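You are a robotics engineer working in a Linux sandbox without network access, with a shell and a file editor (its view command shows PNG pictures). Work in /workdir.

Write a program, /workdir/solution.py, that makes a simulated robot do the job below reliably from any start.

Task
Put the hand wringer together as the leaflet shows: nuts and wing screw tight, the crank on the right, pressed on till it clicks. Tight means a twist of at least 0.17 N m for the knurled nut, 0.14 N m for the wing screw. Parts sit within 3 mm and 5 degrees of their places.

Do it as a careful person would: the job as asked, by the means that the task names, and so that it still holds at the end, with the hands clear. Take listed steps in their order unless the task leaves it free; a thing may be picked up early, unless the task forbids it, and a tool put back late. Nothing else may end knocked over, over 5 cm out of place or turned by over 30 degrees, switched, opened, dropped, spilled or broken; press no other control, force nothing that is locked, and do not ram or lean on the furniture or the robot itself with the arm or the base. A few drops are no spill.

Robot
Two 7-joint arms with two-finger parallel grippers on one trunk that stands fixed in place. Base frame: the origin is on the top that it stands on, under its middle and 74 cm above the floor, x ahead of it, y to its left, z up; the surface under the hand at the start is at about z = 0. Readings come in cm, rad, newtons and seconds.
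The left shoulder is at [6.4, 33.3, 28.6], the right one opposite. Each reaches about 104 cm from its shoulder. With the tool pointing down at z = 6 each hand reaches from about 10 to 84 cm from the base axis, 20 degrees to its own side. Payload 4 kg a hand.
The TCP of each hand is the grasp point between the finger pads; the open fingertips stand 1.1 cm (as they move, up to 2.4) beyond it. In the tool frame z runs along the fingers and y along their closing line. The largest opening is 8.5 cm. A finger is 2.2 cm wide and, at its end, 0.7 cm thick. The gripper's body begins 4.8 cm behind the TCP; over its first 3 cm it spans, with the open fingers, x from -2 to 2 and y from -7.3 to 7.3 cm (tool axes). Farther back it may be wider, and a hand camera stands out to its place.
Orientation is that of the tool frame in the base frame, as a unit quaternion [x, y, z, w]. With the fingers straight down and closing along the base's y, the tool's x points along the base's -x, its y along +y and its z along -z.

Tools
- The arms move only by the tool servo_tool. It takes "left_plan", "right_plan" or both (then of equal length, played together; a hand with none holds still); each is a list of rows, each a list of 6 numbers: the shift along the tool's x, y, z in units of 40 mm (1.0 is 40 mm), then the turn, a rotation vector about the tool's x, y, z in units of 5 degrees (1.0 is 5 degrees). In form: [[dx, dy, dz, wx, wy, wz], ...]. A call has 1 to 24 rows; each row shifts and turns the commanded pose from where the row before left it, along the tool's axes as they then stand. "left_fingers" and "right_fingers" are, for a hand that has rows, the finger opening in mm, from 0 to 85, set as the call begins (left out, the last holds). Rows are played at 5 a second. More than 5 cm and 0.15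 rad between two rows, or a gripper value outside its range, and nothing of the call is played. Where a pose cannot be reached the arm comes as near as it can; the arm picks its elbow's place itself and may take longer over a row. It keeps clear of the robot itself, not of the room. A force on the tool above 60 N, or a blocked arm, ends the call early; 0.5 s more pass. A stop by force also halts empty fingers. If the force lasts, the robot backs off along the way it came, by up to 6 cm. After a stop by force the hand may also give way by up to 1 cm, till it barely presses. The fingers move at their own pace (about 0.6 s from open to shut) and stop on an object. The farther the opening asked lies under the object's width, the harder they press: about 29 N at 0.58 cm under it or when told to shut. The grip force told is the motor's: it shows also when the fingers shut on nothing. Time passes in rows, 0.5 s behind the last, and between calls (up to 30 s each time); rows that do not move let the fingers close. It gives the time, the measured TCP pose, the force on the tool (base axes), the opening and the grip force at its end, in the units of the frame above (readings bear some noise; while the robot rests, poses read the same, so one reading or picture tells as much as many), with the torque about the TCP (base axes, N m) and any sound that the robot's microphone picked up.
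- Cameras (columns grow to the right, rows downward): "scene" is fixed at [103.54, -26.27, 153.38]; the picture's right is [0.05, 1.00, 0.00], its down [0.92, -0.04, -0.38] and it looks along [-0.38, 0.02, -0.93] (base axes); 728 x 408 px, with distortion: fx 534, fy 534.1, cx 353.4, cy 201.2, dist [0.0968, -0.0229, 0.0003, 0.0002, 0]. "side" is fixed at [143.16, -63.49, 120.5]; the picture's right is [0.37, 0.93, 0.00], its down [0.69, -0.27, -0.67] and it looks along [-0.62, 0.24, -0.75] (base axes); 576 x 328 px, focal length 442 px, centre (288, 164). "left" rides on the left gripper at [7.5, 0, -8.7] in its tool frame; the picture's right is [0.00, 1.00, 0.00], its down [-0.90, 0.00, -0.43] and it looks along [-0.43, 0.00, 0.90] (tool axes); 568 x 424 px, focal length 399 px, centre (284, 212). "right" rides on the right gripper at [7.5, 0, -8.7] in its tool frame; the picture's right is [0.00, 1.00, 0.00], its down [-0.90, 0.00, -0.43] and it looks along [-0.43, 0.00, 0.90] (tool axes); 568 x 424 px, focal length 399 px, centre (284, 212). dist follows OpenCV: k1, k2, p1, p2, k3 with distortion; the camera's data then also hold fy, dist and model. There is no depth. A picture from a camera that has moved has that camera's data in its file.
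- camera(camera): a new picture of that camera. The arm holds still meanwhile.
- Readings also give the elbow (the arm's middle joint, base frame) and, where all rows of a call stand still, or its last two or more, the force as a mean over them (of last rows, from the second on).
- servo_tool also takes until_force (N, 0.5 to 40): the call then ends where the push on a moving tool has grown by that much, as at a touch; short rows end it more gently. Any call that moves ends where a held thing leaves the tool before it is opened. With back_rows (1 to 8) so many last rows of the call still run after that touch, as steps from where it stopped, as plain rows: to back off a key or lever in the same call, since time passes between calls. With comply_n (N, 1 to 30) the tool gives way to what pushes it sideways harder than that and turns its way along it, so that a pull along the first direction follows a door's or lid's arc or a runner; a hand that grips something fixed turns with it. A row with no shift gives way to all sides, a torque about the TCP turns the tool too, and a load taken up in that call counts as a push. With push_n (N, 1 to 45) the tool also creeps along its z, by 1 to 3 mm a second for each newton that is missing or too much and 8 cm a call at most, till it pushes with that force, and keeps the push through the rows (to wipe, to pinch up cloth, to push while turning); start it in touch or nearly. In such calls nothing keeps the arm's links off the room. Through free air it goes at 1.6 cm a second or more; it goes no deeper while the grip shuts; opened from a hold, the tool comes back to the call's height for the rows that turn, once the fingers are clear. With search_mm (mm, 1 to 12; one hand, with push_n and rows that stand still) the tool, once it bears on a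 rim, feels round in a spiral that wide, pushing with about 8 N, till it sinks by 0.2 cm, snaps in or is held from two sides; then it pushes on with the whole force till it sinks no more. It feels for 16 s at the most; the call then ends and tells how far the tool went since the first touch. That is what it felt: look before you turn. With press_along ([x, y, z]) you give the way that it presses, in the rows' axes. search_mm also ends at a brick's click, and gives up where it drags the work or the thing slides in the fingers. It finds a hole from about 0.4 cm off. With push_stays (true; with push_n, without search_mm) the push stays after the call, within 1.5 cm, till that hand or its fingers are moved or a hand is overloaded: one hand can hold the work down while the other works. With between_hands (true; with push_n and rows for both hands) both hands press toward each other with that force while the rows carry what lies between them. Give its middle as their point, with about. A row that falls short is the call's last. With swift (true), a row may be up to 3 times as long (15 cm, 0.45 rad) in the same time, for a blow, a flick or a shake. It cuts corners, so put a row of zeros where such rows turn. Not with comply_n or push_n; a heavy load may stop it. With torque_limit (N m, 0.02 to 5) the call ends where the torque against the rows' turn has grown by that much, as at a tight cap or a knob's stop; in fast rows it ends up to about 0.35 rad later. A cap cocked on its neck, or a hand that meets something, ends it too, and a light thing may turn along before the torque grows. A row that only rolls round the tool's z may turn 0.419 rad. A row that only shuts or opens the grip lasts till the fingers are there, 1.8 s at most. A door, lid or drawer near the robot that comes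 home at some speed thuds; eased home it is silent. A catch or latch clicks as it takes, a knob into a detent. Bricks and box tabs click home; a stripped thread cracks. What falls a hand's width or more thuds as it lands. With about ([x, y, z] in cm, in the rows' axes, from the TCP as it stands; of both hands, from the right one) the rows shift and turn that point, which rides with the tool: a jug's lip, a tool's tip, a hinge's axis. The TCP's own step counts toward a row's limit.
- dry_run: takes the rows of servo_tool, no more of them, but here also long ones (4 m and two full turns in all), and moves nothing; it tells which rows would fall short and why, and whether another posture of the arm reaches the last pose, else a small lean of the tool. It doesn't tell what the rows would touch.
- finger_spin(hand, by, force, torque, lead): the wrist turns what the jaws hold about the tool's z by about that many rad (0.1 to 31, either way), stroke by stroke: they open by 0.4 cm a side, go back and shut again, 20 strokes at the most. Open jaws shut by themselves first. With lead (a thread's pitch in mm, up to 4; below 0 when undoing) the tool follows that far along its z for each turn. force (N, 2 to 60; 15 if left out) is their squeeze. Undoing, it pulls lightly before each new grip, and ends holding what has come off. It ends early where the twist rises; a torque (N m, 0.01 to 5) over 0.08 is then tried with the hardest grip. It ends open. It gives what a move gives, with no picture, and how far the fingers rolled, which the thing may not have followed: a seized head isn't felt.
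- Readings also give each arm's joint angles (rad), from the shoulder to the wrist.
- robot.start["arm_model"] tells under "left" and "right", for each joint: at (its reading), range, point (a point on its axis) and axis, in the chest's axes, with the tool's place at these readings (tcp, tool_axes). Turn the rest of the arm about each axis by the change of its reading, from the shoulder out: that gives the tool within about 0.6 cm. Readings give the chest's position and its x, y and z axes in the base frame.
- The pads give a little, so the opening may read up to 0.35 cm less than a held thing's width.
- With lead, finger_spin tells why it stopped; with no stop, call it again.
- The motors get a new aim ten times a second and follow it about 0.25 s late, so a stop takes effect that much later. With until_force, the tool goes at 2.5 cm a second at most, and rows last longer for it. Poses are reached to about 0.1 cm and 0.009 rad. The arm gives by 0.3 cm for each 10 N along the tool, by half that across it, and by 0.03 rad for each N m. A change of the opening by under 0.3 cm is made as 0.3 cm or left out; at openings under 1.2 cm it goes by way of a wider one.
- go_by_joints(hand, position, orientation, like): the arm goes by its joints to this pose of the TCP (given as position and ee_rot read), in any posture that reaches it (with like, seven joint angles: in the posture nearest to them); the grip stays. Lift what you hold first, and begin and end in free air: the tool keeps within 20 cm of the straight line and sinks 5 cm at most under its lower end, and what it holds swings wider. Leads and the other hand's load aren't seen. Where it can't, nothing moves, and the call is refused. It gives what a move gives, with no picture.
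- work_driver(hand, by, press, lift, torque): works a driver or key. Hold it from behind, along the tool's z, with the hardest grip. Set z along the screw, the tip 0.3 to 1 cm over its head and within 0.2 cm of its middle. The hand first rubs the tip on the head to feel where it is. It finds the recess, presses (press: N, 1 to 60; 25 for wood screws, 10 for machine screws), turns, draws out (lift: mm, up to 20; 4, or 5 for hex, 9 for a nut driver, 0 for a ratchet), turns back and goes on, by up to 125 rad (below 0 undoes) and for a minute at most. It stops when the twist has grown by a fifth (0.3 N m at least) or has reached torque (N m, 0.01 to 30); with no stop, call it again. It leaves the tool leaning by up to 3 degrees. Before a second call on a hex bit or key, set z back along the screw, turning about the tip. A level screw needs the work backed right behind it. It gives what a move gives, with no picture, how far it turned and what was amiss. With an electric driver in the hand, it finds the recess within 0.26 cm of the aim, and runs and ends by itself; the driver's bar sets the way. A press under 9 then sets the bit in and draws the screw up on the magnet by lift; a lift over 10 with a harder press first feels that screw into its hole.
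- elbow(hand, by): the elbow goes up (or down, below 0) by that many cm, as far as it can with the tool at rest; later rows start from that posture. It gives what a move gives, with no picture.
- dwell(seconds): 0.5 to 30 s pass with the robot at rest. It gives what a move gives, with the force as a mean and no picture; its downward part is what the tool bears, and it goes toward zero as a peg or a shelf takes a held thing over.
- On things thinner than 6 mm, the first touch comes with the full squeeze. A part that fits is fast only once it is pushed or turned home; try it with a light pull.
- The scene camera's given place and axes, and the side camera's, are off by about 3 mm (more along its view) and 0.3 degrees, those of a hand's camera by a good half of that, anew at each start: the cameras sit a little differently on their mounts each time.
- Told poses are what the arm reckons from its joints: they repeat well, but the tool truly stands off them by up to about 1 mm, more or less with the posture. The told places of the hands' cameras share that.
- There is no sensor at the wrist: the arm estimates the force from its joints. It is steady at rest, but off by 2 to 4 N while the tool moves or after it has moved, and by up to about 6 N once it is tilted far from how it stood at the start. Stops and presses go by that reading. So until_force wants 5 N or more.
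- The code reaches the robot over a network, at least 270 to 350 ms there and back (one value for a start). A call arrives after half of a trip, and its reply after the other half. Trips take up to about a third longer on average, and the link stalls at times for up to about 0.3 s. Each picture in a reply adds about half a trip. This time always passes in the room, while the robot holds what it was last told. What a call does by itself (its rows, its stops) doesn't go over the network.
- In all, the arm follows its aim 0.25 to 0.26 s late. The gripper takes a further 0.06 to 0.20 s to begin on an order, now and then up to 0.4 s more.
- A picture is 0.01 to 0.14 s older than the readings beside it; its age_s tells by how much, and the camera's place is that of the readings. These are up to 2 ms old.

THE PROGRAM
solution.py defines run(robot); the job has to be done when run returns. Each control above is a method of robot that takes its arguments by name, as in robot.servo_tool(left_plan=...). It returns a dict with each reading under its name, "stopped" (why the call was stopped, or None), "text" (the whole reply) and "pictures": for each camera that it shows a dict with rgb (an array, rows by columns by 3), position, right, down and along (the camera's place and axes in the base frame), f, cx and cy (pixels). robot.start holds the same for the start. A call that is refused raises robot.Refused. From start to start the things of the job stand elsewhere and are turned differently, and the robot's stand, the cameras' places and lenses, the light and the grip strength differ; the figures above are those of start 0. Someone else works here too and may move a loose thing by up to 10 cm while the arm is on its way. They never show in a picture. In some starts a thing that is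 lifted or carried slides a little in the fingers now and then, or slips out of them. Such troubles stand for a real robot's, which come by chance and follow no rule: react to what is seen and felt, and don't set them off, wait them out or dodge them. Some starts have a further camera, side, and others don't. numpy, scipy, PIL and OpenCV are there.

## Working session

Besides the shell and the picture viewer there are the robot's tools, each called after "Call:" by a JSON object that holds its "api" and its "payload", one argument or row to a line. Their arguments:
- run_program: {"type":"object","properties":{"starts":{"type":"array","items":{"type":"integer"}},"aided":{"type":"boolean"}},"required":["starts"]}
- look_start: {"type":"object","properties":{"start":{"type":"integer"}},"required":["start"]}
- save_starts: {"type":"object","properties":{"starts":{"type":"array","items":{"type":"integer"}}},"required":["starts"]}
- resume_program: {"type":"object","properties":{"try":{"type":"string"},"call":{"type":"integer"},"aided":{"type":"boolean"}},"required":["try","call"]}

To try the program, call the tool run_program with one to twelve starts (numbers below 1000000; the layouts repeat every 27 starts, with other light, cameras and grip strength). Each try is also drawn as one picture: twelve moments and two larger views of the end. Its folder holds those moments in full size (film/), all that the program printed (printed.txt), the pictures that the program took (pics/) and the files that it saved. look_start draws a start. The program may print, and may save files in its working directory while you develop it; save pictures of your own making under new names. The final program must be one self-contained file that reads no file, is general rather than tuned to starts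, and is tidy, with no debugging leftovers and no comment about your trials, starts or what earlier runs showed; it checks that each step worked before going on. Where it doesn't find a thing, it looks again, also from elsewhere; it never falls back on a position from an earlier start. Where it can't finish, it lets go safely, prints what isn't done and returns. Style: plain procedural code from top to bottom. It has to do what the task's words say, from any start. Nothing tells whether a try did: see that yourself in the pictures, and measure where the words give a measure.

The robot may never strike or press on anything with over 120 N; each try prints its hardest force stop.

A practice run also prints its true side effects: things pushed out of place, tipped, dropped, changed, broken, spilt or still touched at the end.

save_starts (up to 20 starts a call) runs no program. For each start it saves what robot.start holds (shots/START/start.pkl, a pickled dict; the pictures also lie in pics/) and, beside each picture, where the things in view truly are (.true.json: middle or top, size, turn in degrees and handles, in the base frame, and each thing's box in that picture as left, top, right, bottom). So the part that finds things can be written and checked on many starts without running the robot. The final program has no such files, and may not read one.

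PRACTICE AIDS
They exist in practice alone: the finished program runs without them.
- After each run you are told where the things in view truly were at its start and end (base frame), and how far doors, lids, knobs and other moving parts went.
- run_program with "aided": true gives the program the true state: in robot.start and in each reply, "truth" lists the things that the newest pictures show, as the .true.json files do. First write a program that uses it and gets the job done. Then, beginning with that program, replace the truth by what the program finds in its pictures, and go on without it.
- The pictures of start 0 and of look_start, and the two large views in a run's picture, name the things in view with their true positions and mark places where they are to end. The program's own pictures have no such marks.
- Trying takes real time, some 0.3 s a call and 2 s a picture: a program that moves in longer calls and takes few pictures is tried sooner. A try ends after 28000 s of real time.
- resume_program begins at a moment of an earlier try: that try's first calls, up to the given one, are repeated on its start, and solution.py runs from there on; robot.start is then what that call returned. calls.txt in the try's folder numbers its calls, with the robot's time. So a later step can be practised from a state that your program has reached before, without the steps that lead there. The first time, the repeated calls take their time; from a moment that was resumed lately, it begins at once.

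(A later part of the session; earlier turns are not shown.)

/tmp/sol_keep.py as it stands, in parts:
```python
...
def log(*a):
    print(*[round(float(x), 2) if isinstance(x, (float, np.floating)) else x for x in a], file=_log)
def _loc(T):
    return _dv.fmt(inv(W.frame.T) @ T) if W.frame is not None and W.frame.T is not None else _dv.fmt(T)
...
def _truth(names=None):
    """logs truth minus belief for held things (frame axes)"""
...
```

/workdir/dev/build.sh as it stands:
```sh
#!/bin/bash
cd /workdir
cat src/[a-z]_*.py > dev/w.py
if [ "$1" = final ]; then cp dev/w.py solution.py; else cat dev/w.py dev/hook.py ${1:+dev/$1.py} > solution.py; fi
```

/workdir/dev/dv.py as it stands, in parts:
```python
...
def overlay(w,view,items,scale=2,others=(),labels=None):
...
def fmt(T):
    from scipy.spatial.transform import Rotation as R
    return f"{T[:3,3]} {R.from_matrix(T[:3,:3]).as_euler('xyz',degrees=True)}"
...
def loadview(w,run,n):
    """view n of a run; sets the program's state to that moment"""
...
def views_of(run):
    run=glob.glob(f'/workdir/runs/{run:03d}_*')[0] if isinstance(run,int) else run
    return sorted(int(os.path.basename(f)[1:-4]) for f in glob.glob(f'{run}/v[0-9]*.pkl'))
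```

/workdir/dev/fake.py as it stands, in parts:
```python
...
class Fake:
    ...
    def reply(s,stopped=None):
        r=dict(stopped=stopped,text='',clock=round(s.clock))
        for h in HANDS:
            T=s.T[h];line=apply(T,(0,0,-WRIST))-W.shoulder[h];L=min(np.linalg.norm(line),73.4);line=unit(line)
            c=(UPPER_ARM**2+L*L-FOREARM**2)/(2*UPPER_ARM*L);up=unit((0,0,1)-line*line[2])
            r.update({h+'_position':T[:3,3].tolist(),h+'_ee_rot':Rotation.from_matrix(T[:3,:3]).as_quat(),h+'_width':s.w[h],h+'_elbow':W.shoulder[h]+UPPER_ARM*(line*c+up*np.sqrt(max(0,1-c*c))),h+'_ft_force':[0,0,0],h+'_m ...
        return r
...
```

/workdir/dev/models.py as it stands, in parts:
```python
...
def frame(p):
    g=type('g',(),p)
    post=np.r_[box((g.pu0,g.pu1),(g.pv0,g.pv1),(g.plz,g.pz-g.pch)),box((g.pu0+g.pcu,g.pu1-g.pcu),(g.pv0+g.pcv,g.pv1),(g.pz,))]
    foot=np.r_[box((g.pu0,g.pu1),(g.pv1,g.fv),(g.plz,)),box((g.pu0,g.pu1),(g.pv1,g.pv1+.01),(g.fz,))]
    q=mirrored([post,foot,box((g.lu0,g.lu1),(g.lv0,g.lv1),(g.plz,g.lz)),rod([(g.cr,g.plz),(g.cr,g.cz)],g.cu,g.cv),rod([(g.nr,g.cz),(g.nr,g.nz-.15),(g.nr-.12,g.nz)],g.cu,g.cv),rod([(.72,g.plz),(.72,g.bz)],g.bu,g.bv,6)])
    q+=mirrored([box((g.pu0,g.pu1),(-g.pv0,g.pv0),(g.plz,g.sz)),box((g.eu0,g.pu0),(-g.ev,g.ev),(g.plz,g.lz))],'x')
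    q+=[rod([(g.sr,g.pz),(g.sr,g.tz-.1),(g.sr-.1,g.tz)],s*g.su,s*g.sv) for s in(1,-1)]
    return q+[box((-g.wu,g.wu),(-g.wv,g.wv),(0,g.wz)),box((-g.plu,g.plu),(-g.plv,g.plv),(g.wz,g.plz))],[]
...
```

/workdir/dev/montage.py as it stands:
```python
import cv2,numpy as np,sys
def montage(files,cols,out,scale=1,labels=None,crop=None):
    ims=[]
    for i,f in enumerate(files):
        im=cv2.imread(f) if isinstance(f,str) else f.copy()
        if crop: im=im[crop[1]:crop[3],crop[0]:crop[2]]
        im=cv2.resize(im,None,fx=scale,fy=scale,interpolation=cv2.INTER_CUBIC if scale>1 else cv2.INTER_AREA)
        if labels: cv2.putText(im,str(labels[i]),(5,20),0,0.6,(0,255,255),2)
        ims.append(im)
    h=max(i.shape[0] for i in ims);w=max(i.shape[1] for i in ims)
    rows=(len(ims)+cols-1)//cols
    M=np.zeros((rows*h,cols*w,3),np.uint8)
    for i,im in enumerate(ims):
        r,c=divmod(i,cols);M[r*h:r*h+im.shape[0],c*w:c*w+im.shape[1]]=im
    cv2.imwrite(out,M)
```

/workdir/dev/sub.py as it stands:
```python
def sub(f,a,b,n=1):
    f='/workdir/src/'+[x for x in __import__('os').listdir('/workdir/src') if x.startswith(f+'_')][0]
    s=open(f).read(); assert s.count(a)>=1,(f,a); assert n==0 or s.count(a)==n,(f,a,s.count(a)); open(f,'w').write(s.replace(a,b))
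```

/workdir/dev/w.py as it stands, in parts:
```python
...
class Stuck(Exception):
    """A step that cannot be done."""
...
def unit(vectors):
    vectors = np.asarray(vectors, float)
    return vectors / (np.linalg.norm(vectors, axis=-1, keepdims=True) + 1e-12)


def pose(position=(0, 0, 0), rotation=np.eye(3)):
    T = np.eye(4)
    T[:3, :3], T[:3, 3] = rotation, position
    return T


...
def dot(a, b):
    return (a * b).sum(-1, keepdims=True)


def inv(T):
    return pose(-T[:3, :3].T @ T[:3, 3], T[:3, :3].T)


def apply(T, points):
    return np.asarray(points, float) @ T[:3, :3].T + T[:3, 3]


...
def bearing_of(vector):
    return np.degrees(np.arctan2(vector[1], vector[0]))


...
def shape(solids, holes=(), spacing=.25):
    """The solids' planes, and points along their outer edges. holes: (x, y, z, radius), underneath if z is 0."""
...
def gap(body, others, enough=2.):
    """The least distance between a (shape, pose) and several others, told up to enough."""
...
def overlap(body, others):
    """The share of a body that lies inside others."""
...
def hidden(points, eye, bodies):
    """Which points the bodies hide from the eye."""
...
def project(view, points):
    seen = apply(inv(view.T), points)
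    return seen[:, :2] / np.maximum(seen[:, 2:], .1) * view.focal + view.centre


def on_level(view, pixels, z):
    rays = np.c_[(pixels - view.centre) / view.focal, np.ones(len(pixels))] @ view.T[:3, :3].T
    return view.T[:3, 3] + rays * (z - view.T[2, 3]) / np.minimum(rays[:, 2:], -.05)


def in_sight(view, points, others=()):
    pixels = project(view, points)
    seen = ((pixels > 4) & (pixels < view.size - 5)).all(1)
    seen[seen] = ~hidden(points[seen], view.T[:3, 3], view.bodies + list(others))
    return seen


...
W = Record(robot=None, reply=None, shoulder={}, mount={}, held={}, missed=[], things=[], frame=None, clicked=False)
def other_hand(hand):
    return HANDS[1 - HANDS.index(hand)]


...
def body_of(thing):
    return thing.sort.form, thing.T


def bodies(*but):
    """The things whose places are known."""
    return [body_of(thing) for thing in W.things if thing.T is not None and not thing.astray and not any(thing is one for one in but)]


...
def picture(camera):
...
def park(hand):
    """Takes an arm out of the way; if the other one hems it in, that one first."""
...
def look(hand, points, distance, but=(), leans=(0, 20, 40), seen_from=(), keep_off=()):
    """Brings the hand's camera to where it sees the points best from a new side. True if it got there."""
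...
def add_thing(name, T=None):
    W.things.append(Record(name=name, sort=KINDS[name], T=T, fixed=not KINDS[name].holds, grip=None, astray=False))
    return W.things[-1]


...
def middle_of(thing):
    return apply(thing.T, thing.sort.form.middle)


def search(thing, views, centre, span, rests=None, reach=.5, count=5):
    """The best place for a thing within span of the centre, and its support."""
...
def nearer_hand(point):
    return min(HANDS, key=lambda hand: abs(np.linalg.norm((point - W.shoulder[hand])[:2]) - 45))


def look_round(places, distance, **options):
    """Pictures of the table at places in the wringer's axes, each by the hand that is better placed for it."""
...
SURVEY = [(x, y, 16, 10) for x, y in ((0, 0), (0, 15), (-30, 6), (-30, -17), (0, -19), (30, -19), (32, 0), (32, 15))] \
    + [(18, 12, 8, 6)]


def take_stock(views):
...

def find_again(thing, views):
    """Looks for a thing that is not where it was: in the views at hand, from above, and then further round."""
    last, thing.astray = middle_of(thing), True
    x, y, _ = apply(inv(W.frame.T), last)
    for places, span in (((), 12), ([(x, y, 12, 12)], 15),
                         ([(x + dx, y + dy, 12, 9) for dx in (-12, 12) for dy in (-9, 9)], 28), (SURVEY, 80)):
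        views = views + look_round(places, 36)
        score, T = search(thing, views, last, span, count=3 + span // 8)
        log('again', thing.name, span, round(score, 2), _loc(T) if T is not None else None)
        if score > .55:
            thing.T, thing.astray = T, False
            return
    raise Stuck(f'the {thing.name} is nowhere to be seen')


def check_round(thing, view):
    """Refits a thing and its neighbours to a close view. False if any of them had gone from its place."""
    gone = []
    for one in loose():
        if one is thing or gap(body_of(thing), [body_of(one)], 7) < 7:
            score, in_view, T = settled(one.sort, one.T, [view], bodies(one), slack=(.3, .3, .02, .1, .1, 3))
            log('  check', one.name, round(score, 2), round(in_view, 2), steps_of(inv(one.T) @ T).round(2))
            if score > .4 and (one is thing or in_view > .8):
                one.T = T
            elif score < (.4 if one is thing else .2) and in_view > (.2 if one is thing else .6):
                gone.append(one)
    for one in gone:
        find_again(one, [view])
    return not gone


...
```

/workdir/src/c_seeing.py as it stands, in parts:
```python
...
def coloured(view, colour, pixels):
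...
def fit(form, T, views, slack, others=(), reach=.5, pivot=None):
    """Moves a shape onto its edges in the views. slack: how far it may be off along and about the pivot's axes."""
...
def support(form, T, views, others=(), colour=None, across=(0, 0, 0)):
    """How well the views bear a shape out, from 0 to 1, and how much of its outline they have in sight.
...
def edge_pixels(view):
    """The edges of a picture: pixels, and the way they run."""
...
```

```bash
cd /workdir/dev; cat >> ../src/c_seeing.py <<'EOF'
def cue_maps(view, colour, point, others):
    """How far each pixel is from an edge, for eight ways that it may run, and from the colour; and whether
    something hides what lies there as deep in the picture as the point."""
    (pixels, runs), height, breadth = edge_pixels(view), *view.size[::-1]
    marks = np.ones((9, height, breadth), np.uint8)
    for side in (-.5, .5):
        marks[np.round(bearing_of(runs.T) / 22.5 + side).astype(int) % 8, *np.int32(pixels.T[::-1])] = 0
    grid = np.indices((height, breadth))[::-1].transpose(1, 2, 0)
    marks[8] = ~coloured(view, colour, grid.reshape(-1, 2)).reshape(height, breadth)
    rays = np.c_[(grid[::4, ::4].reshape(-1, 2) - view.centre) / view.focal, np.ones(grid[::4, ::4].size // 2)]
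    covered = hidden(apply(view.T, rays * apply(inv(view.T), point)[2]), view.T[:3, 3], view.bodies + others)
    covered = covered.reshape(grid[::4, ::4].shape[:2]).repeat(4, 0).repeat(4, 1)[:height, :breadth]
    covered[[0, -1]], covered[:, [0, -1]] = True, True
    return np.array([cv2.distanceTransform(mark, cv2.DIST_L2, 3) for mark in marks]), covered


def likeness(form, some, axes, middles, view, maps, blur):
    """For many poses of a shape at once: how near these points of its edges come to edges and to its colour."""
    offsets, eyes = form.points[some] - form.middle, ((view.T[:3, 3] - middles)[:, None] @ axes)[:, 0]
    one, other = (eyes @ faces[some].T - dot(offsets, faces[some]).T for faces in (form.ones, form.others))
    shown = (one * other < 0) | (form.sharp[some] & (one > 0) & (other > 0))
    to_camera = axes.transpose(0, 2, 1) @ view.T[:3, :3]
    seen, runs = (offsets - eyes[:, None]) @ to_camera, form.tangents[some] @ to_camera
    flat = seen[..., :2] / seen[..., 2:]
    columns, rows = np.clip(flat * view.focal + view.centre + .5, 0, view.size - 1).astype(int).transpose(2, 0, 1)
    way = np.round(bearing_of((runs[..., :2] - flat * runs[..., 2:]).T).T / 22.5).astype(int) % 8
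    edge, tint = (1 / (1 + (maps[0][cue, rows, columns] * seen[..., 2] / view.focal / blur) ** 2) for cue in (way, 8))
    edge, tint = np.where(maps[1][rows, columns], .4, (edge, tint))
    return ((edge * shown).sum(1) / (shown.sum(1) + 1) + .3) * tint.mean(1)


def tumbled(sort, T, views, others):
    """A part near T that may lie askew, a small one any way up: its support, how much is in sight, and its pose."""
    form, chance, middle = sort.form, np.random.default_rng(0), apply(T, sort.form.middle)
    maps = [cue_maps(view, sort.colour, middle, others) for view in views]
    some, count = chance.permutation(len(form.points))[:120], 1500
    axes = Rotation.from_rotvec(chance.normal(size=(count, 3)) * (9 if form.radius < 6 else .12)).as_matrix() @ T[:3, :3]
    middles, best = middle + chance.normal(size=(count, 3)) * .6, []
    for blur in np.geomspace(.8, .08, 16):
        family, count = 1 + 1600 // count, int(count * .72)
        strides = chance.normal(size=(len(axes), family, 6)) * chance.uniform(0, blur, (len(axes), family, 1))
        strides[:, 0] = 0
        middles = (middles[:, None] + strides[..., :3]).reshape(-1, 3)
        axes = Rotation.from_rotvec(strides[..., 3:].reshape(-1, 3) * 1.5 / form.radius).as_matrix() @ axes.repeat(family, 0)
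        scores = sum(likeness(form, some, axes, middles, view, cues, blur) for view, cues in zip(views, maps))
        scores -= np.maximum(-(axes[:, 2] @ (form.points[some] - form.middle).T).min(1) - middles[:, 2], 0)
        heirs = scores.reshape(-1, family).argmax(1) + np.arange(0, len(scores), family)
        heirs = heirs[np.argsort(-scores[heirs])[:count]]
        axes, middles = axes[heirs], middles[heirs]
    for rotation, middle in zip(axes, middles):
        T = fit(form, pose(middle, rotation) @ pose(-form.middle), views, (.2, .2, .2, 5, 5, 5), others, .2, pose(middle))
        best.append((*support(form, T, views, others, sort.colour), T))
    return max(best, key=lambda one: one[0])


EOF
cd ..; dev/build.sh x_a; cd dev; grep -A12 "MISHAP" ../runs/018_start2/log.txt | cut -c1-150 | head -24;  grep -A12 "MISHAP" ../runs/018_start9/log.txt | cut -c1-150 | head -14; grep -A22 "MISHAP" ../runs/015_start9/log.txt | cut -c1-120 | head -30
```

```text
MISHAP the bearing block has slipped out of the fingers
again bearing block 12 0.0 None
#81 179.7 servo_tool {'right_plan': 9, 'right_fingers': 85.0} [ 3.5   7.07 26.94] [179.95  -0.   -75.09] F[0.0, 0.1, 0.3] w8.53 g0.0 
p82again bearing block 15 0.66 [ 4.07 13.48 -0.09] [-0.12  0.09  4.99]
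plan bearing block right 1.0 [ 4.11 13.13  6.58] [179.91  11.88 -85.02]
#84 182.5 servo_tool {'right_plan': 5, 'right_fingers': 64.0} [ 4.08 13.11 12.53] [179.97  11.64 -84.76] F[0.9, -0.7, 1.5] w6.39 g0.0 
p85  check bearing block 0.44 0.75 [-0.04 -0.06 -0.    0.   -0.    1.02]
#86 184.4 servo_tool {'right_plan': 3, 'right_fingers': 43.0} [ 4.12 13.09  9.16] [179.7   12.05 -84.22] F[0.9, 0.1, 2.1] w4.32 g0.0 
#87 186.4 servo_tool {'right_plan': 6, 'until_force': 7} [ 4.05 13.08  6.5 ] [-179.84   12.11  -83.81] F[2.0, 0.0, 2.5] w4.32 g0.1 
#88 188.2 servo_tool {'right_plan': 3, 'right_fingers': 22.0} [ 4.05 13.08  6.52] [-179.79   11.95  -83.81] F[2.0, -0.1, 2.5] w2.21 g0.1 
#89 189.9 servo_tool {'right_plan': 3, 'right_fingers': 43.0} [ 4.05 13.08  6.51] [-179.79   11.95  -83.81] F[2.0, -0.1, 2.5] w4.32 g0.1 
MISHAP the fingers did not close on the bearing block
#90 191.9 servo_tool {'right_plan': 6} [ 4.05 13.02 11.58] [-179.79   11.95  -83.81] F[0.2, 0.3, 0.3] w4.32 g0.1 
again bearing block 12 0.0 None
#92 194.4 servo_tool {'right_plan': 5, 'right_fingers': 85.0} [ 5.72  7.37 26.92] [179.83  -0.2  -74.94] F[1.2, -1.2, 1.1] w8.47 g0.0 
p93again bearing block 15 0.64 [ 4.17 13.5  -0.09] [-0.12  0.11  5.85]
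plan bearing block right 1.0 [ 4.21 13.16  6.58] [179.89  11.88 -84.17]
#95 197.2 servo_tool {'right_plan': 5, 'right_fingers': 64.0} [ 4.24 13.17 12.59] [180.    12.15 -84.34] F[1.9, 0.5, 2.3] w6.39 g0.1 
p96  check bearing block 0.45 0.75 [-0.15 -0.09 -0.   -0.   -0.    0.8 ]
#97 199.0 servo_tool {'right_plan': 3, 'right_fingers': 43.0} [ 4.06 13.    9.09] [179.53  11.78 -83.41] F[1.8, -0.8, 1.2] w4.28 g0.0 
#98 201.0 servo_tool {'right_plan': 6, 'until_force': 7} [ 4.1  13.04  6.61] [-179.74   11.69  -83.34] F[1.8, -0.8, 2.3] w4.28 g0.0 
#99 202.8 servo_tool {'right_plan': 3, 'right_fingers': 22.0} [ 4.09 13.02  6.61] [-179.79   11.59  -83.34] F[1.8, -0.8, 2.3] w2.21 g0.0 
#100 204.4 servo_tool {'right_plan': 3, 'right_fingers': 43.0} [ 4.09 13.02  6.61] [-179.74   11.69  -83.34] F[1.9, -0.8, 2.3] w4.28 g0.1 
MISHAP the fingers did not close on the bearing block
MISHAP the spring has slipped out of the fingers
again spring 12 0.0 None
#313 650.1 servo_tool {'right_plan': 20} [-6.52 22.61 42.07] [ 179.93   -0.05 -175.1 ] F[0.7, 2.0, -0.1] w1.0 g0.0 
#315 654.3 servo_tool {'left_plan': 14, 'left_fingers': 85.0} [37.33  2.77 26.92] [179.98   0.1  165.03] F[1.4, 1.3, 3.0] w8.52 g0.0 
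p316again spring 15 0.55 [37.97  1.64 -0.02] [   0.02   -0.03 -138.28]
plan spring right 1.0 [38.22  1.36  3.37] [179.97  11.98 -48.29]
#318 659.3 servo_tool {'left_plan': 14} [ 41.56 -44.64  38.07] [ 179.8    -0.27 -140.01] F[2.1, 1.0, 2.5] w8.52 g0.0 
#320 665.5 servo_tool {'right_plan': 24, 'right_fingers': 52.0} [38.21  1.53 12.88] [-179.88   12.    -48.21] F[0.9, 0.9, 0.3] w5.28 g0.0 
#321 666.8 servo_tool {'right_plan': 2, 'right_fingers': 52.0} [38.2   1.46  9.37] [-179.89   12.01  -48.3 ] F[-0.5, 1.1, 0.5] w5.28 g0.0 
p322  check spring 0.2 1.0 [ 0.13 -0.29  0.    0.    0.   -0.05]
  check wing screw 0.41 0.52 [-0.05 -0.32 -0.   -0.   -0.   -0.31]
again spring 12 0.49 [37.98  0.59 -0.02] [   0.02   -0.03 -137.38]
#324 673.9 servo_tool {'right_plan': 24} [-6.02 19.79 41.04] [-179.71    0.3  -168.93] F[0.4, 1.4, 0.6] w5.28 g0.0 
MISHAP the bearing block has slipped out of the fingers
again bearing block 12 0.0 None
#116 259.5 servo_tool {'right_plan': 11, 'right_fingers': 85.0} [-14.58  -1.58  26.97] [-179.87    0.15 -134.96] F[0.2, 
p117again bearing block 15 0.05 [ -1.98 -10.63   0.  ] [-0.07  0.04 -4.2 ]
#119 262.8 servo_tool {'right_plan': 5, 'right_fingers': 85.0} [-25.57 -11.2   26.89] [ 179.87   -0.04 -104.8 ] F[-0.1, 
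p120#122 266.1 servo_tool {'right_plan': 5, 'right_fingers': 85.0} [-23.43   4.69  26.94] [ 179.81   -0.26 -104.94] F[1.
p123#125 270.0 servo_tool {'right_plan': 8, 'right_fingers': 85.0} [ -0.45 -11.25  27.01] [-179.74    0.03  -75.12] F[0.
p126#128 273.4 servo_tool {'right_plan': 6, 'right_fingers': 85.0} [-0.36  6.86 26.83] [179.73  -0.19 -75.12] F[1.8, 2.0
p129again bearing block 28 0.09 [ 9.39  9.5  -0.03] [-0.02  0.07 37.74]
#131 277.5 servo_tool {'right_plan': 5, 'right_fingers': 85.0} [ 1.66 -1.65 26.98] [179.93   0.15 -44.64] F[-1.4, -0.3, 
p132#134 280.7 servo_tool {'right_plan': 5, 'right_fingers': 85.0} [ 1.86  9.08 26.88] [-179.91   -0.27  -75.47] F[0.6, 
p135#137 284.9 servo_tool {'right_plan': 9, 'right_fingers': 85.0} [-28.08   2.31  26.96] [179.84   0.01 -74.7 ] F[-1.3,
p138#140 288.7 servo_tool {'right_plan': 9, 'right_fingers': 85.0} [-27.66 -17.62  26.87] [-179.72    0.1   -14.86] F[-0
p141#143 292.7 servo_tool {'right_plan': 9, 'right_fingers': 85.0} [  0.67 -21.18  27.  ] [179.97  -0.46 -74.86] F[0.9, 
p144#146 296.9 servo_tool {'right_plan': 9, 'right_fingers': 85.0} [ 30.61 -21.25  26.91] [179.94  -0.05 -74.96] F[1.0, 
p147#149 302.9 servo_tool {'right_plan': 20} [-6.41 22.63 42.  ] [-179.9    -0.15 -174.95] F[0.2, 1.6, 0.4] w8.52 g0.1 
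#151 308.1 servo_tool {'left_plan': 18, 'left_fingers': 85.0} [32.61  2.29 26.94] [-179.98    0.07   74.83] F[1.7, -0.3,
p152#154 312.0 servo_tool {'left_plan': 8, 'left_fingers': 85.0} [26.36  9.73 25.76] [162.77  -9.58 106.71] F[0.6, 0.1, 
p155#157 317.3 servo_tool {'left_plan': 16, 'left_fingers': 85.0} [15.74 11.38 26.99] [ 179.69   -0.04 -165.09] F[1.3, 0
p158again bearing block 80 0.28 [65.06  6.78 -0.07] [-0.07  0.04 -5.22]
CRASH   File "solution.py", line 1238, in attempt
    regroup()
    ~~~~~~~^^
```

```bash
cd /workdir/dev; cat > t_tmp.py <<'EOF'
from dv import *
import w
from w import *
w.log=lambda *a:0
out=[]
for run,ns,name,at in (('018_start2',(82,85),'bearing block',(4,13,1.5)),('018_start9',(316,322),'spring',(38,1,1)),('015_start9',(117,126,129,132),'bearing block',None)):
    views=[loadview(w,'/workdir/runs/'+run,n) for n in ns]
    for t in W.things:
        if not hasattr(t,'astray'): t.astray=False
    thing=min((t for t in W.things if t.name==name),key=lambda t:(not t.astray, np.linalg.norm(apply(inv(W.frame.T),middle_of(t))-(at or (0,0,0)))))
    tr=[(apply(inv(W.frame.T),t['centre']).round(2),t['tilt'],t['yaw']) for t in W.reply.get('truth',[]) if name in t['name']]; print(tr)
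    if at is None: at=min(tr,key=lambda t:abs(t[0][0]))[0]+(.7,-.6,.5)
    t0=time.time(); s,iv,T=tumbled(thing.sort,W.frame.T@pose(np.array(at)-thing.sort.form.middle),views,bodies(thing))
    print(run,round(s,2),round(iv,2),apply(inv(W.frame.T)@T,thing.sort.form.middle),fmt(inv(W.frame.T)@T),round(time.time()-t0,1))
    for v in views:
        c=project(v,apply(T,thing.sort.form.middle)[None])[0].astype(int); im=overlay(w,v,[(thing.sort.form,T)],2.5,bodies(thing))
        im=cv2.copyMakeBorder(im,400,400,400,400,0); x,y=np.clip(c*2.5,-200,(1500,1100)).astype(int)+400; out.append(im[y-160:y+160,x-160:x+160])
montage(out,4,'/workdir/v/a.png')
EOF
python3 t_tmp.py
```

```text
[(array([ 4.02, 13.08,  1.71]), 90, 140.0), (array([24.53,  8.57,  2.69]), 0, 135.0)]
018_start2 0.8 0.68 [ 4.04 13.06  1.85] [ 3.81 15.87  2.11] [ -95.35   -0.17 -175.19] 1.6
[(array([31.  ,  6.88,  1.08]), 0, 141.0), (array([37.79,  1.09,  0.78]), 90, 77.0)]
018_start9 0.78 1.0 [37.73  1.16  0.73] [36.81  0.55  0.75] [-91.36 -12.08 -56.29] 1.8
[]Traceback (most recent call last):
  File "/workdir/dev/t_tmp.py", line 12, in <module>
    if at is None: at=min(tr,key=lambda t:abs(t[0][0]))[0]+(.7,-.6,.5)
                      ~~~^^^^^^^^^^^^^^^^^^^^^^^^^^^^^^
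ValueError: min() iterable argument is empty
```

View /workdir/v/a.png

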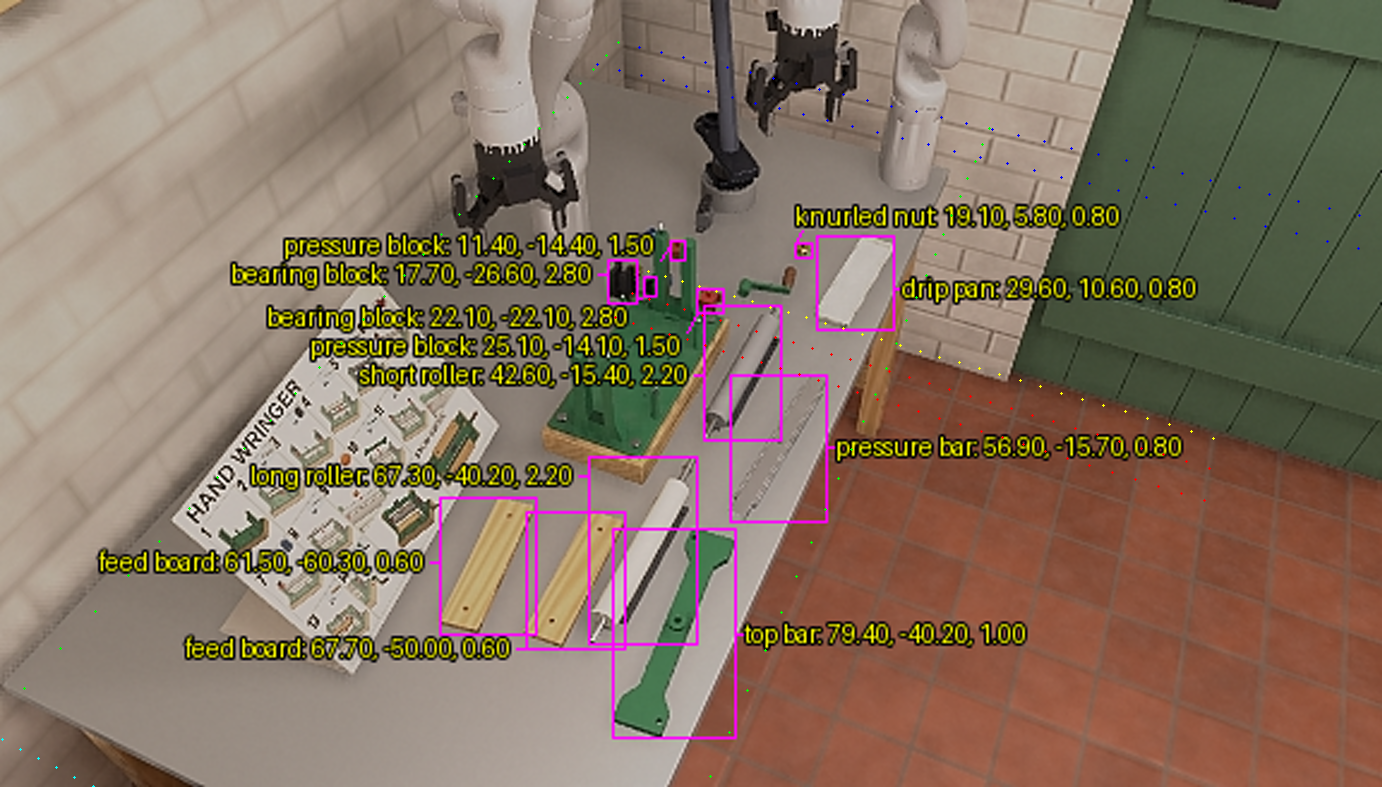

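```bash
cd /workdir/dev; python3 - <<'EOF'
from sub import sub
sub('c', '''def cue_maps(''', '''def all_pixels(view, stride=1):
    return np.indices(view.size[::-1])[::-1, ::stride, ::stride].transpose(1, 2, 0)


def patches(view, colour, known, others):
    """Where the view shows patches of a colour, apart from the known bodies: on the table or on the others."""
    grid, eye = all_pixels(view, 2), view.T[:3, 3]
    mask = np.uint8(coloured(view, colour, grid.reshape(-1, 2))).reshape(grid.shape[:2])
    cell = 2 * eye[2] / view.focal
    kernel = np.ones((int(.5 / cell) + 1,) * 2, np.uint8)
    mask = cv2.morphologyEx(mask, cv2.MORPH_CLOSE, kernel)
    mask[mask > 0] = ~hidden(on_level(view, grid[mask > 0], 0), eye, view.bodies + known)
    _, _, sizes, centres = cv2.connectedComponentsWithStats(cv2.morphologyEx(mask, cv2.MORPH_OPEN, kernel))
    spots = []
    for area, centre in zip(sizes[1:, 4] * cell ** 2, centres[1:]):
        if .7 < area < 90:
            ray = np.linspace(eye, on_level(view, 2 * centre[None], 0)[0], 200)
            spots.append(ray[~hidden(ray, eye, others)][-1] + 1.2 * unit(ray[0] - ray[1]))
    return spots


def cue_maps(''')
sub('c', '''    (pixels, runs), height, breadth = edge_pixels(view), *view.size[::-1]
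    marks = np.ones((9, height, breadth), np.uint8)
    for side in (-.5, .5):
        marks[np.round(bearing_of(runs.T) / 22.5 + side).astype(int) % 8, *np.int32(pixels.T[::-1])] = 0
    grid = np.indices((height, breadth))[::-1].transpose(1, 2, 0)
    marks[8] = ~coloured(view, colour, grid.reshape(-1, 2)).reshape(height, breadth)
    rays = np.c_[(grid[::4, ::4].reshape(-1, 2) - view.centre) / view.focal, np.ones(grid[::4, ::4].size // 2)]
    covered = hidden(apply(view.T, rays * apply(inv(view.T), point)[2]), view.T[:3, 3], view.bodies + others)
    covered = covered.reshape(grid[::4, ::4].shape[:2]).repeat(4, 0).repeat(4, 1)[:height, :breadth]
''', '''    (pixels, runs), (breadth, height), coarse = edge_pixels(view), view.size, all_pixels(view, 4)
    marks, (columns, rows) = np.ones((9, height, breadth), np.uint8), np.int32(pixels.T)
    for side in (-.5, .5):
        marks[np.round(bearing_of(runs.T) / 22.5 + side).astype(int) % 8, rows, columns] = 0
    marks[8] = ~coloured(view, colour, all_pixels(view).reshape(-1, 2)).reshape(height, breadth)
    rays = np.insert((coarse.reshape(-1, 2) - view.centre) / view.focal, 2, 1, axis=1)
    covered = hidden(apply(view.T, rays * apply(inv(view.T), point)[2]), view.T[:3, 3], view.bodies + others)
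    covered = covered.reshape(coarse.shape[:2]).repeat(4, 0).repeat(4, 1)[:height, :breadth]
''')
p='/workdir/src/e_knowing.py'; s=open(p).read()
i=s.index('def find_again('); j=s.index('def check_round(')
s=s[:i]+'''def possible(thing, T):
    """Whether a thing could lie so: over the table, borne by something, and not inside anything."""
    body, others = (thing.sort.form, T), bodies(thing)
    lowest = apply(T, thing.sort.form.corners)[:, 2].min()
    return lowest > -.5 and min(lowest, gap(body, others)) < .6 and overlap(body, others) < .15


def guesses(thing, views, centre, span):
    """Poses in which the views may show a thing within span of the centre, the likelier first."""
    sort, others = thing.sort, bodies(thing)
    found, spots = [search(thing, views, centre, span, [*sort.ready, *sort.rests], count=3 + span // 12)], []
    known = [body_of(one) for one in W.things if one.T is not None and not one.astray
             and one.sort.colour in (sort.colour, 'print', 'wood' if sort.colour in ('orange', 'brass') else None)]
    for view in views if sort.form.radius < 6 else ():
        for spot in patches(view, sort.colour, known, others):
            x, y, _ = apply(inv(W.frame.T), spot)
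            if abs(x) < 76 and -29 < y < 47 and all(np.linalg.norm(spot - one) > 2 for one in spots):
                spots.append(spot)
    for spot in sorted(spots, key=lambda spot: np.linalg.norm(spot - centre))[:4 + span // 8]:
        near = sorted((view for view in views if in_sight(view, spot[None], others)[0]),
                      key=lambda view: np.linalg.norm(view.T[:3, 3] - spot))
        if near:
            score, in_view, T = tumbled(sort, pose(spot - sort.form.middle), near[:3], others)
            found.append((score * min(1, in_view + .4), T))
    log('  guesses', thing.name, span, [(round(float(score), 2), apply(inv(W.frame.T) @ T, sort.form.middle).round(1).tolist()) for score, T in found if T is not None])
    return [T for score, T in sorted(found, key=lambda one: -one[0]) if score > .3]


def inspect(thing, guess):
    """Looks closely, from three sides, whether a thing is near that pose, and how it lies."""
    sort, others, points, views = thing.sort, bodies(thing), apply(guess, thing.sort.form.inner), []
    hand = nearer_hand(points.mean(0))
    for hand in (hand, other_hand(hand)):
        while len(views) < 3 and reaches_near(hand, points):
            park(other_hand(hand))
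            if not look(hand, points, 18 + 1.5 * sort.form.radius, [thing], (0, 20, 40, 55), [view.T[:3, 3] for view in views]):
                break
            views.append(picture(hand))
        if len(views) > 1:
            break
    if not views:
        return False
    askew, in_view, T = tumbled(sort, guess, views, others)
    level, rest = search(thing, views, apply(T, sort.form.middle), 2.5, [*sort.ready, *sort.rests], .3, 3)
    log('  inspect', thing.name, len(views), 'askew', askew, in_view, _loc(T), 'level', level, rest is not None and _loc(rest))
    if level > max(.45, askew - .1):
        thing.T, thing.astray, thing.askew = rest, False, False
    elif askew > .45 and in_view > .25 and possible(thing, T):
        thing.T, thing.astray, thing.askew = T, False, True
    _truth([thing.name])
    return not thing.astray


def find_again(thing, views):
    """Looks for a thing that is not where it was: in the views at hand, from above, and then further round."""
    last, thing.astray, tried = thing.T, True, []
    centre = middle_of(thing)
    x, y, _ = apply(inv(W.frame.T), centre)
    for places, span, leans in (([(x, y, 12, 12)], 15, (0, 20)),
                                ([(x + dx, y + dy, 12, 9) for dx in (-12, 12) for dy in (-9, 9)], 28, (0, 20, 40)),
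                                (SURVEY, 80, (0, 20, 40)), (ROUND_FRAME, 80, (40, 55))):
        views = views + look_round(places, 36, leans=leans)
        for T in guesses(thing, views, centre, span)[:3] + [last] * (span > 15):
            spot = apply(T, thing.sort.form.middle)
            if all(np.linalg.norm(spot - one) > 1.5 for one in tried):
                tried.append(spot)
                if inspect(thing, T):
                    return
    raise Stuck(f'the {thing.name} is nowhere to be seen')


'''+s[j:]
s=s.replace(" and reaches_near(hand, points)","")
s=s.replace("grip=None, astray=False))","grip=None, astray=False,\n                           askew=False))")
s=s.replace('''    + [(18, 12, 8, 6)]
''','''    + [(18, 12, 8, 6)]
ROUND_FRAME = [(x, y, 8, 4) for x in (-10, 10) for y in (-9, 9)] + [(x, 0, 4, 8) for x in (-19, 19)]
''')
open(p,'w').write(s)
EOF
cd ..; dev/build.sh x_a; cd dev; cat > t_tmp.py <<'EOF'
from dv import *
import w
from w import *
w.log=print; w._loc=lambda T:fmt(inv(W.frame.T)@T)
out=[]
for run,ns,name,at in (('018_start2',(82,),'bearing block',(4,13,1.5)),('018_start9',(316,),'spring',(38,1,1)),('015_start9',(117,),'bearing block',(-13,-1,20)),('015_start9',(117,120,123,126,129),'bearing block',(-13,-1,20))):
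    views=[loadview(w,'/workdir/runs/'+run,n) for n in ns]
    for t in W.things:
        if not hasattr(t,'astray'): t.astray=False
    thing=min((t for t in W.things if t.name==name),key=lambda t:np.linalg.norm(apply(inv(W.frame.T),middle_of(t))-at)); thing.astray=True
    t0=time.time(); G=guesses(thing,views,middle_of(thing),15 if len(ns)==1 else 28); print(round(time.time()-t0,1))
    for v in views[-2:]:
        out.append(overlay(w,v,[(thing.sort.form,T) for T in G[:1]],1,bodies(thing)))
montage(out,3,'/workdir/v/a.png')
EOF
python3 t_tmp.py
```

```text
  guesses bearing block 15 [(0.9, [4.1, 13.2, 1.7]), (0.89, [4.1, 13.1, 1.9]), (0.17, [-6.7, 4.1, 9.9]), (0.2, [-7.4, 4.2, 8.0]), (0.56, [13.0, 3.1, 7.5]), (0.56, [13.3, 2.8, 6.6])]
5.7
  guesses spring 15 [(0.86, [37.7, 1.2, 0.8]), (0.94, [37.7, 1.2, 0.9])]
1.3
  guesses bearing block 15 [(0.05, [-2.0, -10.6, 2.8]), (0.45, [-12.7, 1.3, 8.9]), (0.5, [-12.5, 3.4, 5.5]), (0.09, [-7.2, -4.8, 8.5]), (0.63, [5.9, -4.7, 5.7]), (0.46, [7.4, 9.5, 7.1])]
5.1
  guesses bearing block 28 [(0.09, [9.4, 9.5, 2.8]), (0.28, [-9.4, 0.7, 19.5]), (0.21, [-13.6, 0.1, 8.2]), (0.43, [-12.1, 0.1, 8.5]), (0.37, [-12.8, 1.4, 7.0]), (0.41, [-13.2, 1.3, 7.4]), (0.15, [-9.3, 4.8, 6.2]), (0.26, [-12.2, 3.0, 5.9])]
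21.3/workdir/dev/w.py:185: RuntimeWarning: invalid value encountered in divide
  rays = (end - starts) / lengths[:, None]
```

View /workdir/v/a.png

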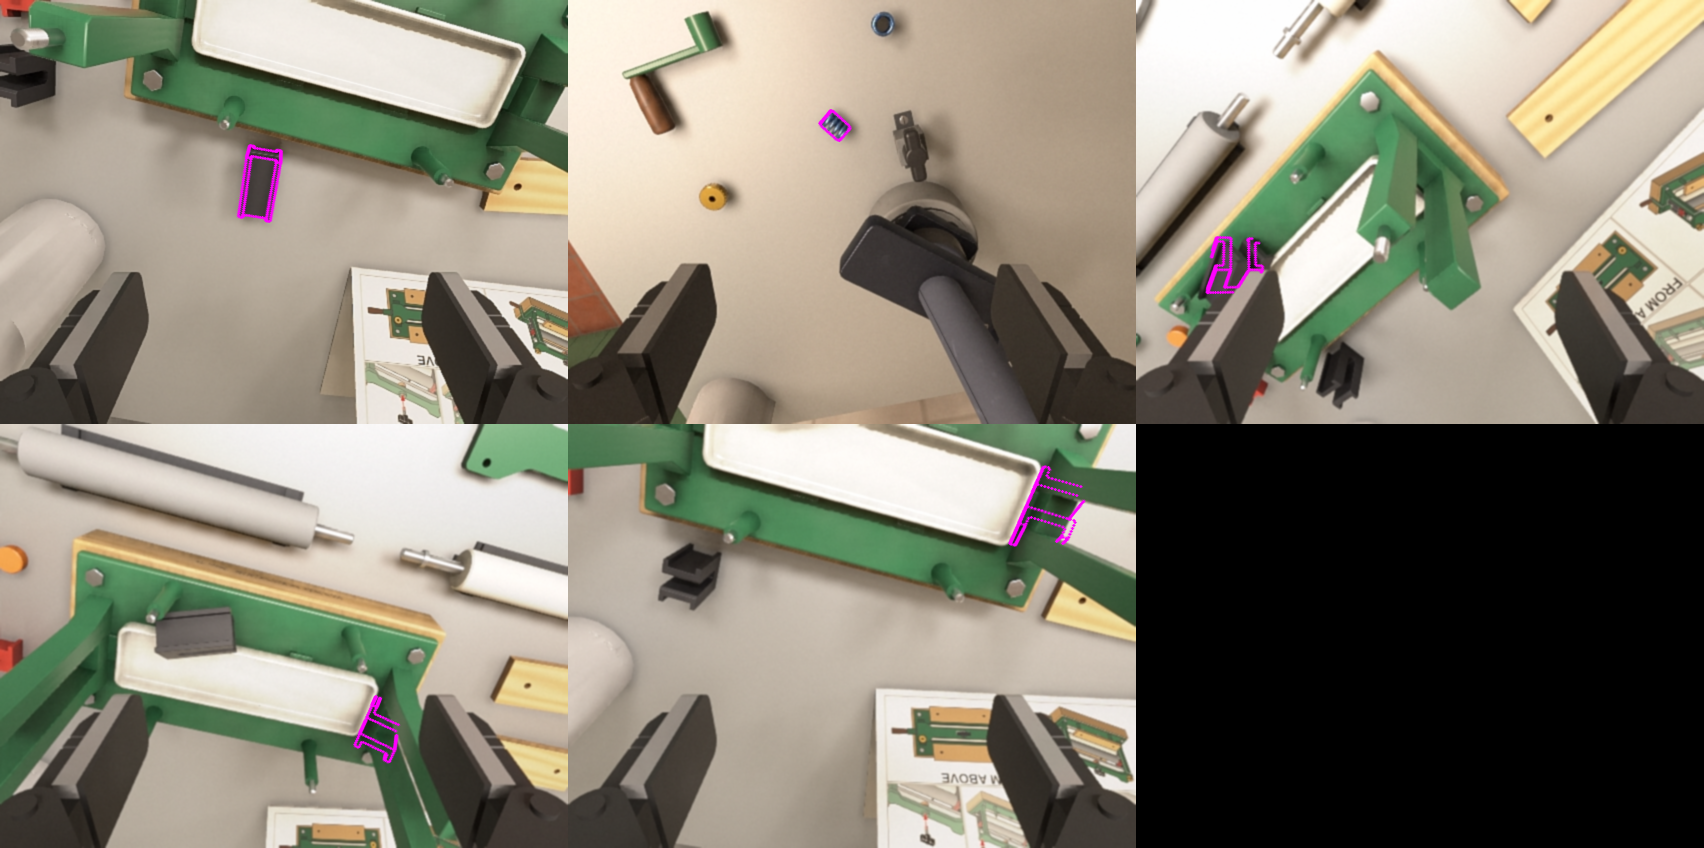

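```bash
cd /workdir/dev; cat > t_tmp.py <<'EOF'
from dv import *
import w
from w import *
w.log=lambda *a:0
rng=np.random.default_rng(0)
S={}
for run in sorted(glob.glob('/workdir/runs/018_*')):
    vs=views_of(run)
    for n in rng.permutation(vs)[:14]:
        v=loadview(w,run,int(n))
        if v.camera=='scene': continue
        for t in W.things:
            if t.T is None or t.astray or t.name not in ('frame','bearing block','wing screw','spring','knurled nut','thrust pad','pressure block','crank'): continue
            P=apply(t.T,t.sort.form.inner if t.name!='frame' else t.sort.form.inner[t.sort.form.inner[:,2]>4.5])
            P=P[in_sight(v,P,bodies(t))]
            if len(P)>8:
                c,r=np.round(project(v,P)).astype(int).T
                S.setdefault(t.name,[]).append((run[-8:],n,v.hsv[r,c]))
pickle.dump(S,open('/tmp/S.pkl','wb'))
for k,L in S.items():
    A=np.concatenate([l[2] for l in L]); M=np.array([np.median(l[2],0) for l in L])
    print(k,len(L)); print('  H',np.percentile(A[:,0],[2,10,50,90,98]),'S',np.percentile(A[:,1],[2,10,50,90,98]),'V',np.percentile(A[:,2],[2,10,50,90,98]))
    print('  medians S',np.percentile(M[:,1],[0,5,50,95,100]),'V',np.percentile(M[:,2],[0,5,50,95,100]))
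for k in ('bearing block','wing screw','frame'):
    A=np.concatenate([l[2] for l in S[k]])
    for smax in (.25,.3,.35,.4): print(k,smax,[round(np.mean((A[:,2]<vm)&~((A[:,1]>smax)&(A[:,0]>85)&(A[:,0]<185))),2) for vm in (.5,.6)],end=' | ')
    print()
EOF
python3 t_tmp.py
```

```text
frame 44
  H [ 47.96 127.28 139.74 143.13 144.7 ] S [0.07 0.25 0.43 0.52 0.58] V [0.26 0.36 0.64 0.87 0.99]
  medians S [0.22 0.31 0.42 0.47 0.47] V [0.28 0.37 0.64 0.81 0.85]
pressure block 74
  H [2.11 3.17 4.64 6.02 8.99] S [0.36 0.49 0.66 0.72 0.8 ] V [0.36 0.53 0.91 1.21 1.27]
  medians S [0.38 0.47 0.66 0.7  0.71] V [0.45 0.63 0.95 1.21 1.32]
spring 52
  H [ 36.45 213.11 216.68 221.83 246.42] S [0.06 0.25 0.45 0.59 0.74] V [0.17 0.27 0.63 1.11 1.34]
  medians S [0.3  0.33 0.45 0.49 0.52] V [0.27 0.32 0.6  0.88 1.  ]
thrust pad 38
  H [21.08 23.92 27.57 31.88 33.27] S [0.28 0.4  0.67 0.77 0.79] V [0.43 0.8  1.23 1.36 1.41]
  medians S [0.31 0.37 0.68 0.77 0.77] V [0.99 1.04 1.25 1.37 1.4 ]
bearing block 55
  H [  3.2   13.23 271.79 345.73 356.89] S [0.01 0.03 0.05 0.16 0.31] V [0.06 0.12 0.24 0.41 0.5 ]
  medians S [0.03 0.04 0.05 0.17 0.22] V [0.13 0.14 0.24 0.4  0.62]
crank 29
  H [108.3  126.57 139.19 142.77 145.34] S [0.15 0.2  0.36 0.44 0.46] V [0.21 0.31 0.68 0.89 1.05]
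  medians S [0.16 0.19 0.33 0.44 0.44] V [0.23 0.23 0.68 0.86 0.96]
knurled nut 40
  H [32.13 38.92 41.74 46.14 56.19] S [0.15 0.41 0.65 0.74 0.88] V [0.29 0.49 0.8  1.03 1.32]
  medians S [0.44 0.48 0.65 0.74 0.74] V [0.52 0.58 0.82 0.93 1.29]
wing screw 14
  H [  2.33   8.55  32.11 347.09 357.55] S [0.01 0.02 0.05 0.11 0.15] V [0.16 0.21 0.3  0.4  0.58]
  medians S [0.02 0.02 0.05 0.09 0.11] V [0.19 0.22 0.31 0.35 0.37]
bearing block 0.25 [np.float64(0.97), np.float64(0.98)] | bearing block 0.3 [np.float64(0.98), np.float64(0.98)] | bearing block 0.35 [np.float64(0.98), np.float64(0.99)] | bearing block 0.4 [np.float64(0.98), np.float64(0.99)] | 
wing screw 0.25 [np.float64(0.96), np.float64(0.98)] | wing screw 0.3 [np.float64(0.96), np.float64(0.98)] | wing screw 0.35 [np.float64(0.96), np.float64(0.98)] | wing screw 0.4 [np.float64(0.96), np.float64(0.98)] | 
frame 0.25 [np.float64(0.03), np.float64(0.04)] | frame 0.3 [np.float64(0.05), np.float64(0.06)] | frame 0.35 [np.float64(0.07), np.float64(0.08)] | frame 0.4 [np.float64(0.11), np.float64(0.14)] | 
```

```bash
cd /workdir/dev; python3 - <<'EOF'
from sub import sub
sub('c', "'black': (0, 360, 0, 1, 0, .5)", "'black': (0, 360, 0, .25, 0, .54)")
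sub('c', "'orange': (14, 37, .5, 1, .25, 2), 'brass': (30, 62, .42, 1, .15, 2)", "'orange': (14, 36, .3, 1, .3, 2), 'brass': (30, 62, .38, 1, .15, 2)")
sub('c', "'red': (345, 374, .4, 1, .15, 2)", "'red': (345, 374, .33, 1, .15, 2)")
sub('c', "'green': (95, 175, .2, 1, .1, 2)", "'green': (95, 175, .14, 1, .1, 2)")
sub('c', "ray = np.linspace(eye, on_level(view, 2 * centre[None], 0)[0], 200)", "ray = np.linspace(eye, on_level(view, 2 * centre[None], 0)[0], 200)[1:]")
EOF
cd ..; dev/build.sh x_a; cd dev; cat > t_tmp.py <<'EOF'
from dv import *
import w
from w import *
w.log=print; w._loc=lambda T:fmt(inv(W.frame.T)@T)
out=[]
for run,ns,name,at in (('018_start2',(82,),'bearing block',(4,13,1.5)),('015_start9',(117,),'bearing block',(-13,-1,20)),('015_start9',(117,120,123,126,129),'bearing block',(-13,-1,20)),('015_start9',(126,132,135),'bearing block',(-13,-1,20))):
    views=[loadview(w,'/workdir/runs/'+run,n) for n in ns]
    for t in W.things:
        if not hasattr(t,'astray'): t.astray=False
    thing=min((t for t in W.things if t.name==name),key=lambda t:np.linalg.norm(apply(inv(W.frame.T),middle_of(t))-at)); thing.astray=True
    t0=time.time(); G=guesses(thing,views,middle_of(thing),15 if len(ns)==1 else 28); print(round(time.time()-t0,1),[possible(thing,T) for T in G])
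    for v in views[-2:]:
        im=overlay(w,v,[(thing.sort.form,T) for T in G[:1]],1,bodies(thing)); m=coloured(v,'black',all_pixels(v).reshape(-1,2)).reshape(im.shape[:2]); im[m,0]=160; out.append(im)
montage(out,3,'/workdir/v/a.png')
EOF
python3 t_tmp.py
```

```text
  guesses bearing block 15 [(0.9, [4.1, 13.2, 1.7]), (0.88, [4.1, 13.1, 1.9])]
2.3 [np.True_, np.True_]
  guesses bearing block 15 [(0.57, [4.9, -4.4, 6.5]), (0.11, [-1.4, -12.2, 4.4]), (0.52, [11.8, 11.8, 2.7])]
3.9 [np.False_, np.False_]
  guesses bearing block 28 [(0.12, [9.4, 9.4, 2.8]), (0.05, [-12.5, -3.2, 12.2]), (0.06, [-12.7, 0.8, 7.2]), (0.05, [-12.6, 1.0, 7.4]), (0.71, [4.7, -4.2, 8.1]), (0.02, [-18.3, -12.6, 2.3]), (0.63, [4.9, -3.9, 7.3]), (0.04, [0.1, -12.4, 2.7])]
21.8 [np.True_, np.True_]
  guesses bearing block 28 [(0.03, [-10.9, -1.3, 13.4]), (0.06, [-16.1, -13.0, 3.5]), (0.61, [4.6, -3.8, 6.9]), (0.52, [12.0, 12.2, 4.0])]
12.8 [np.True_, np.False_]
```

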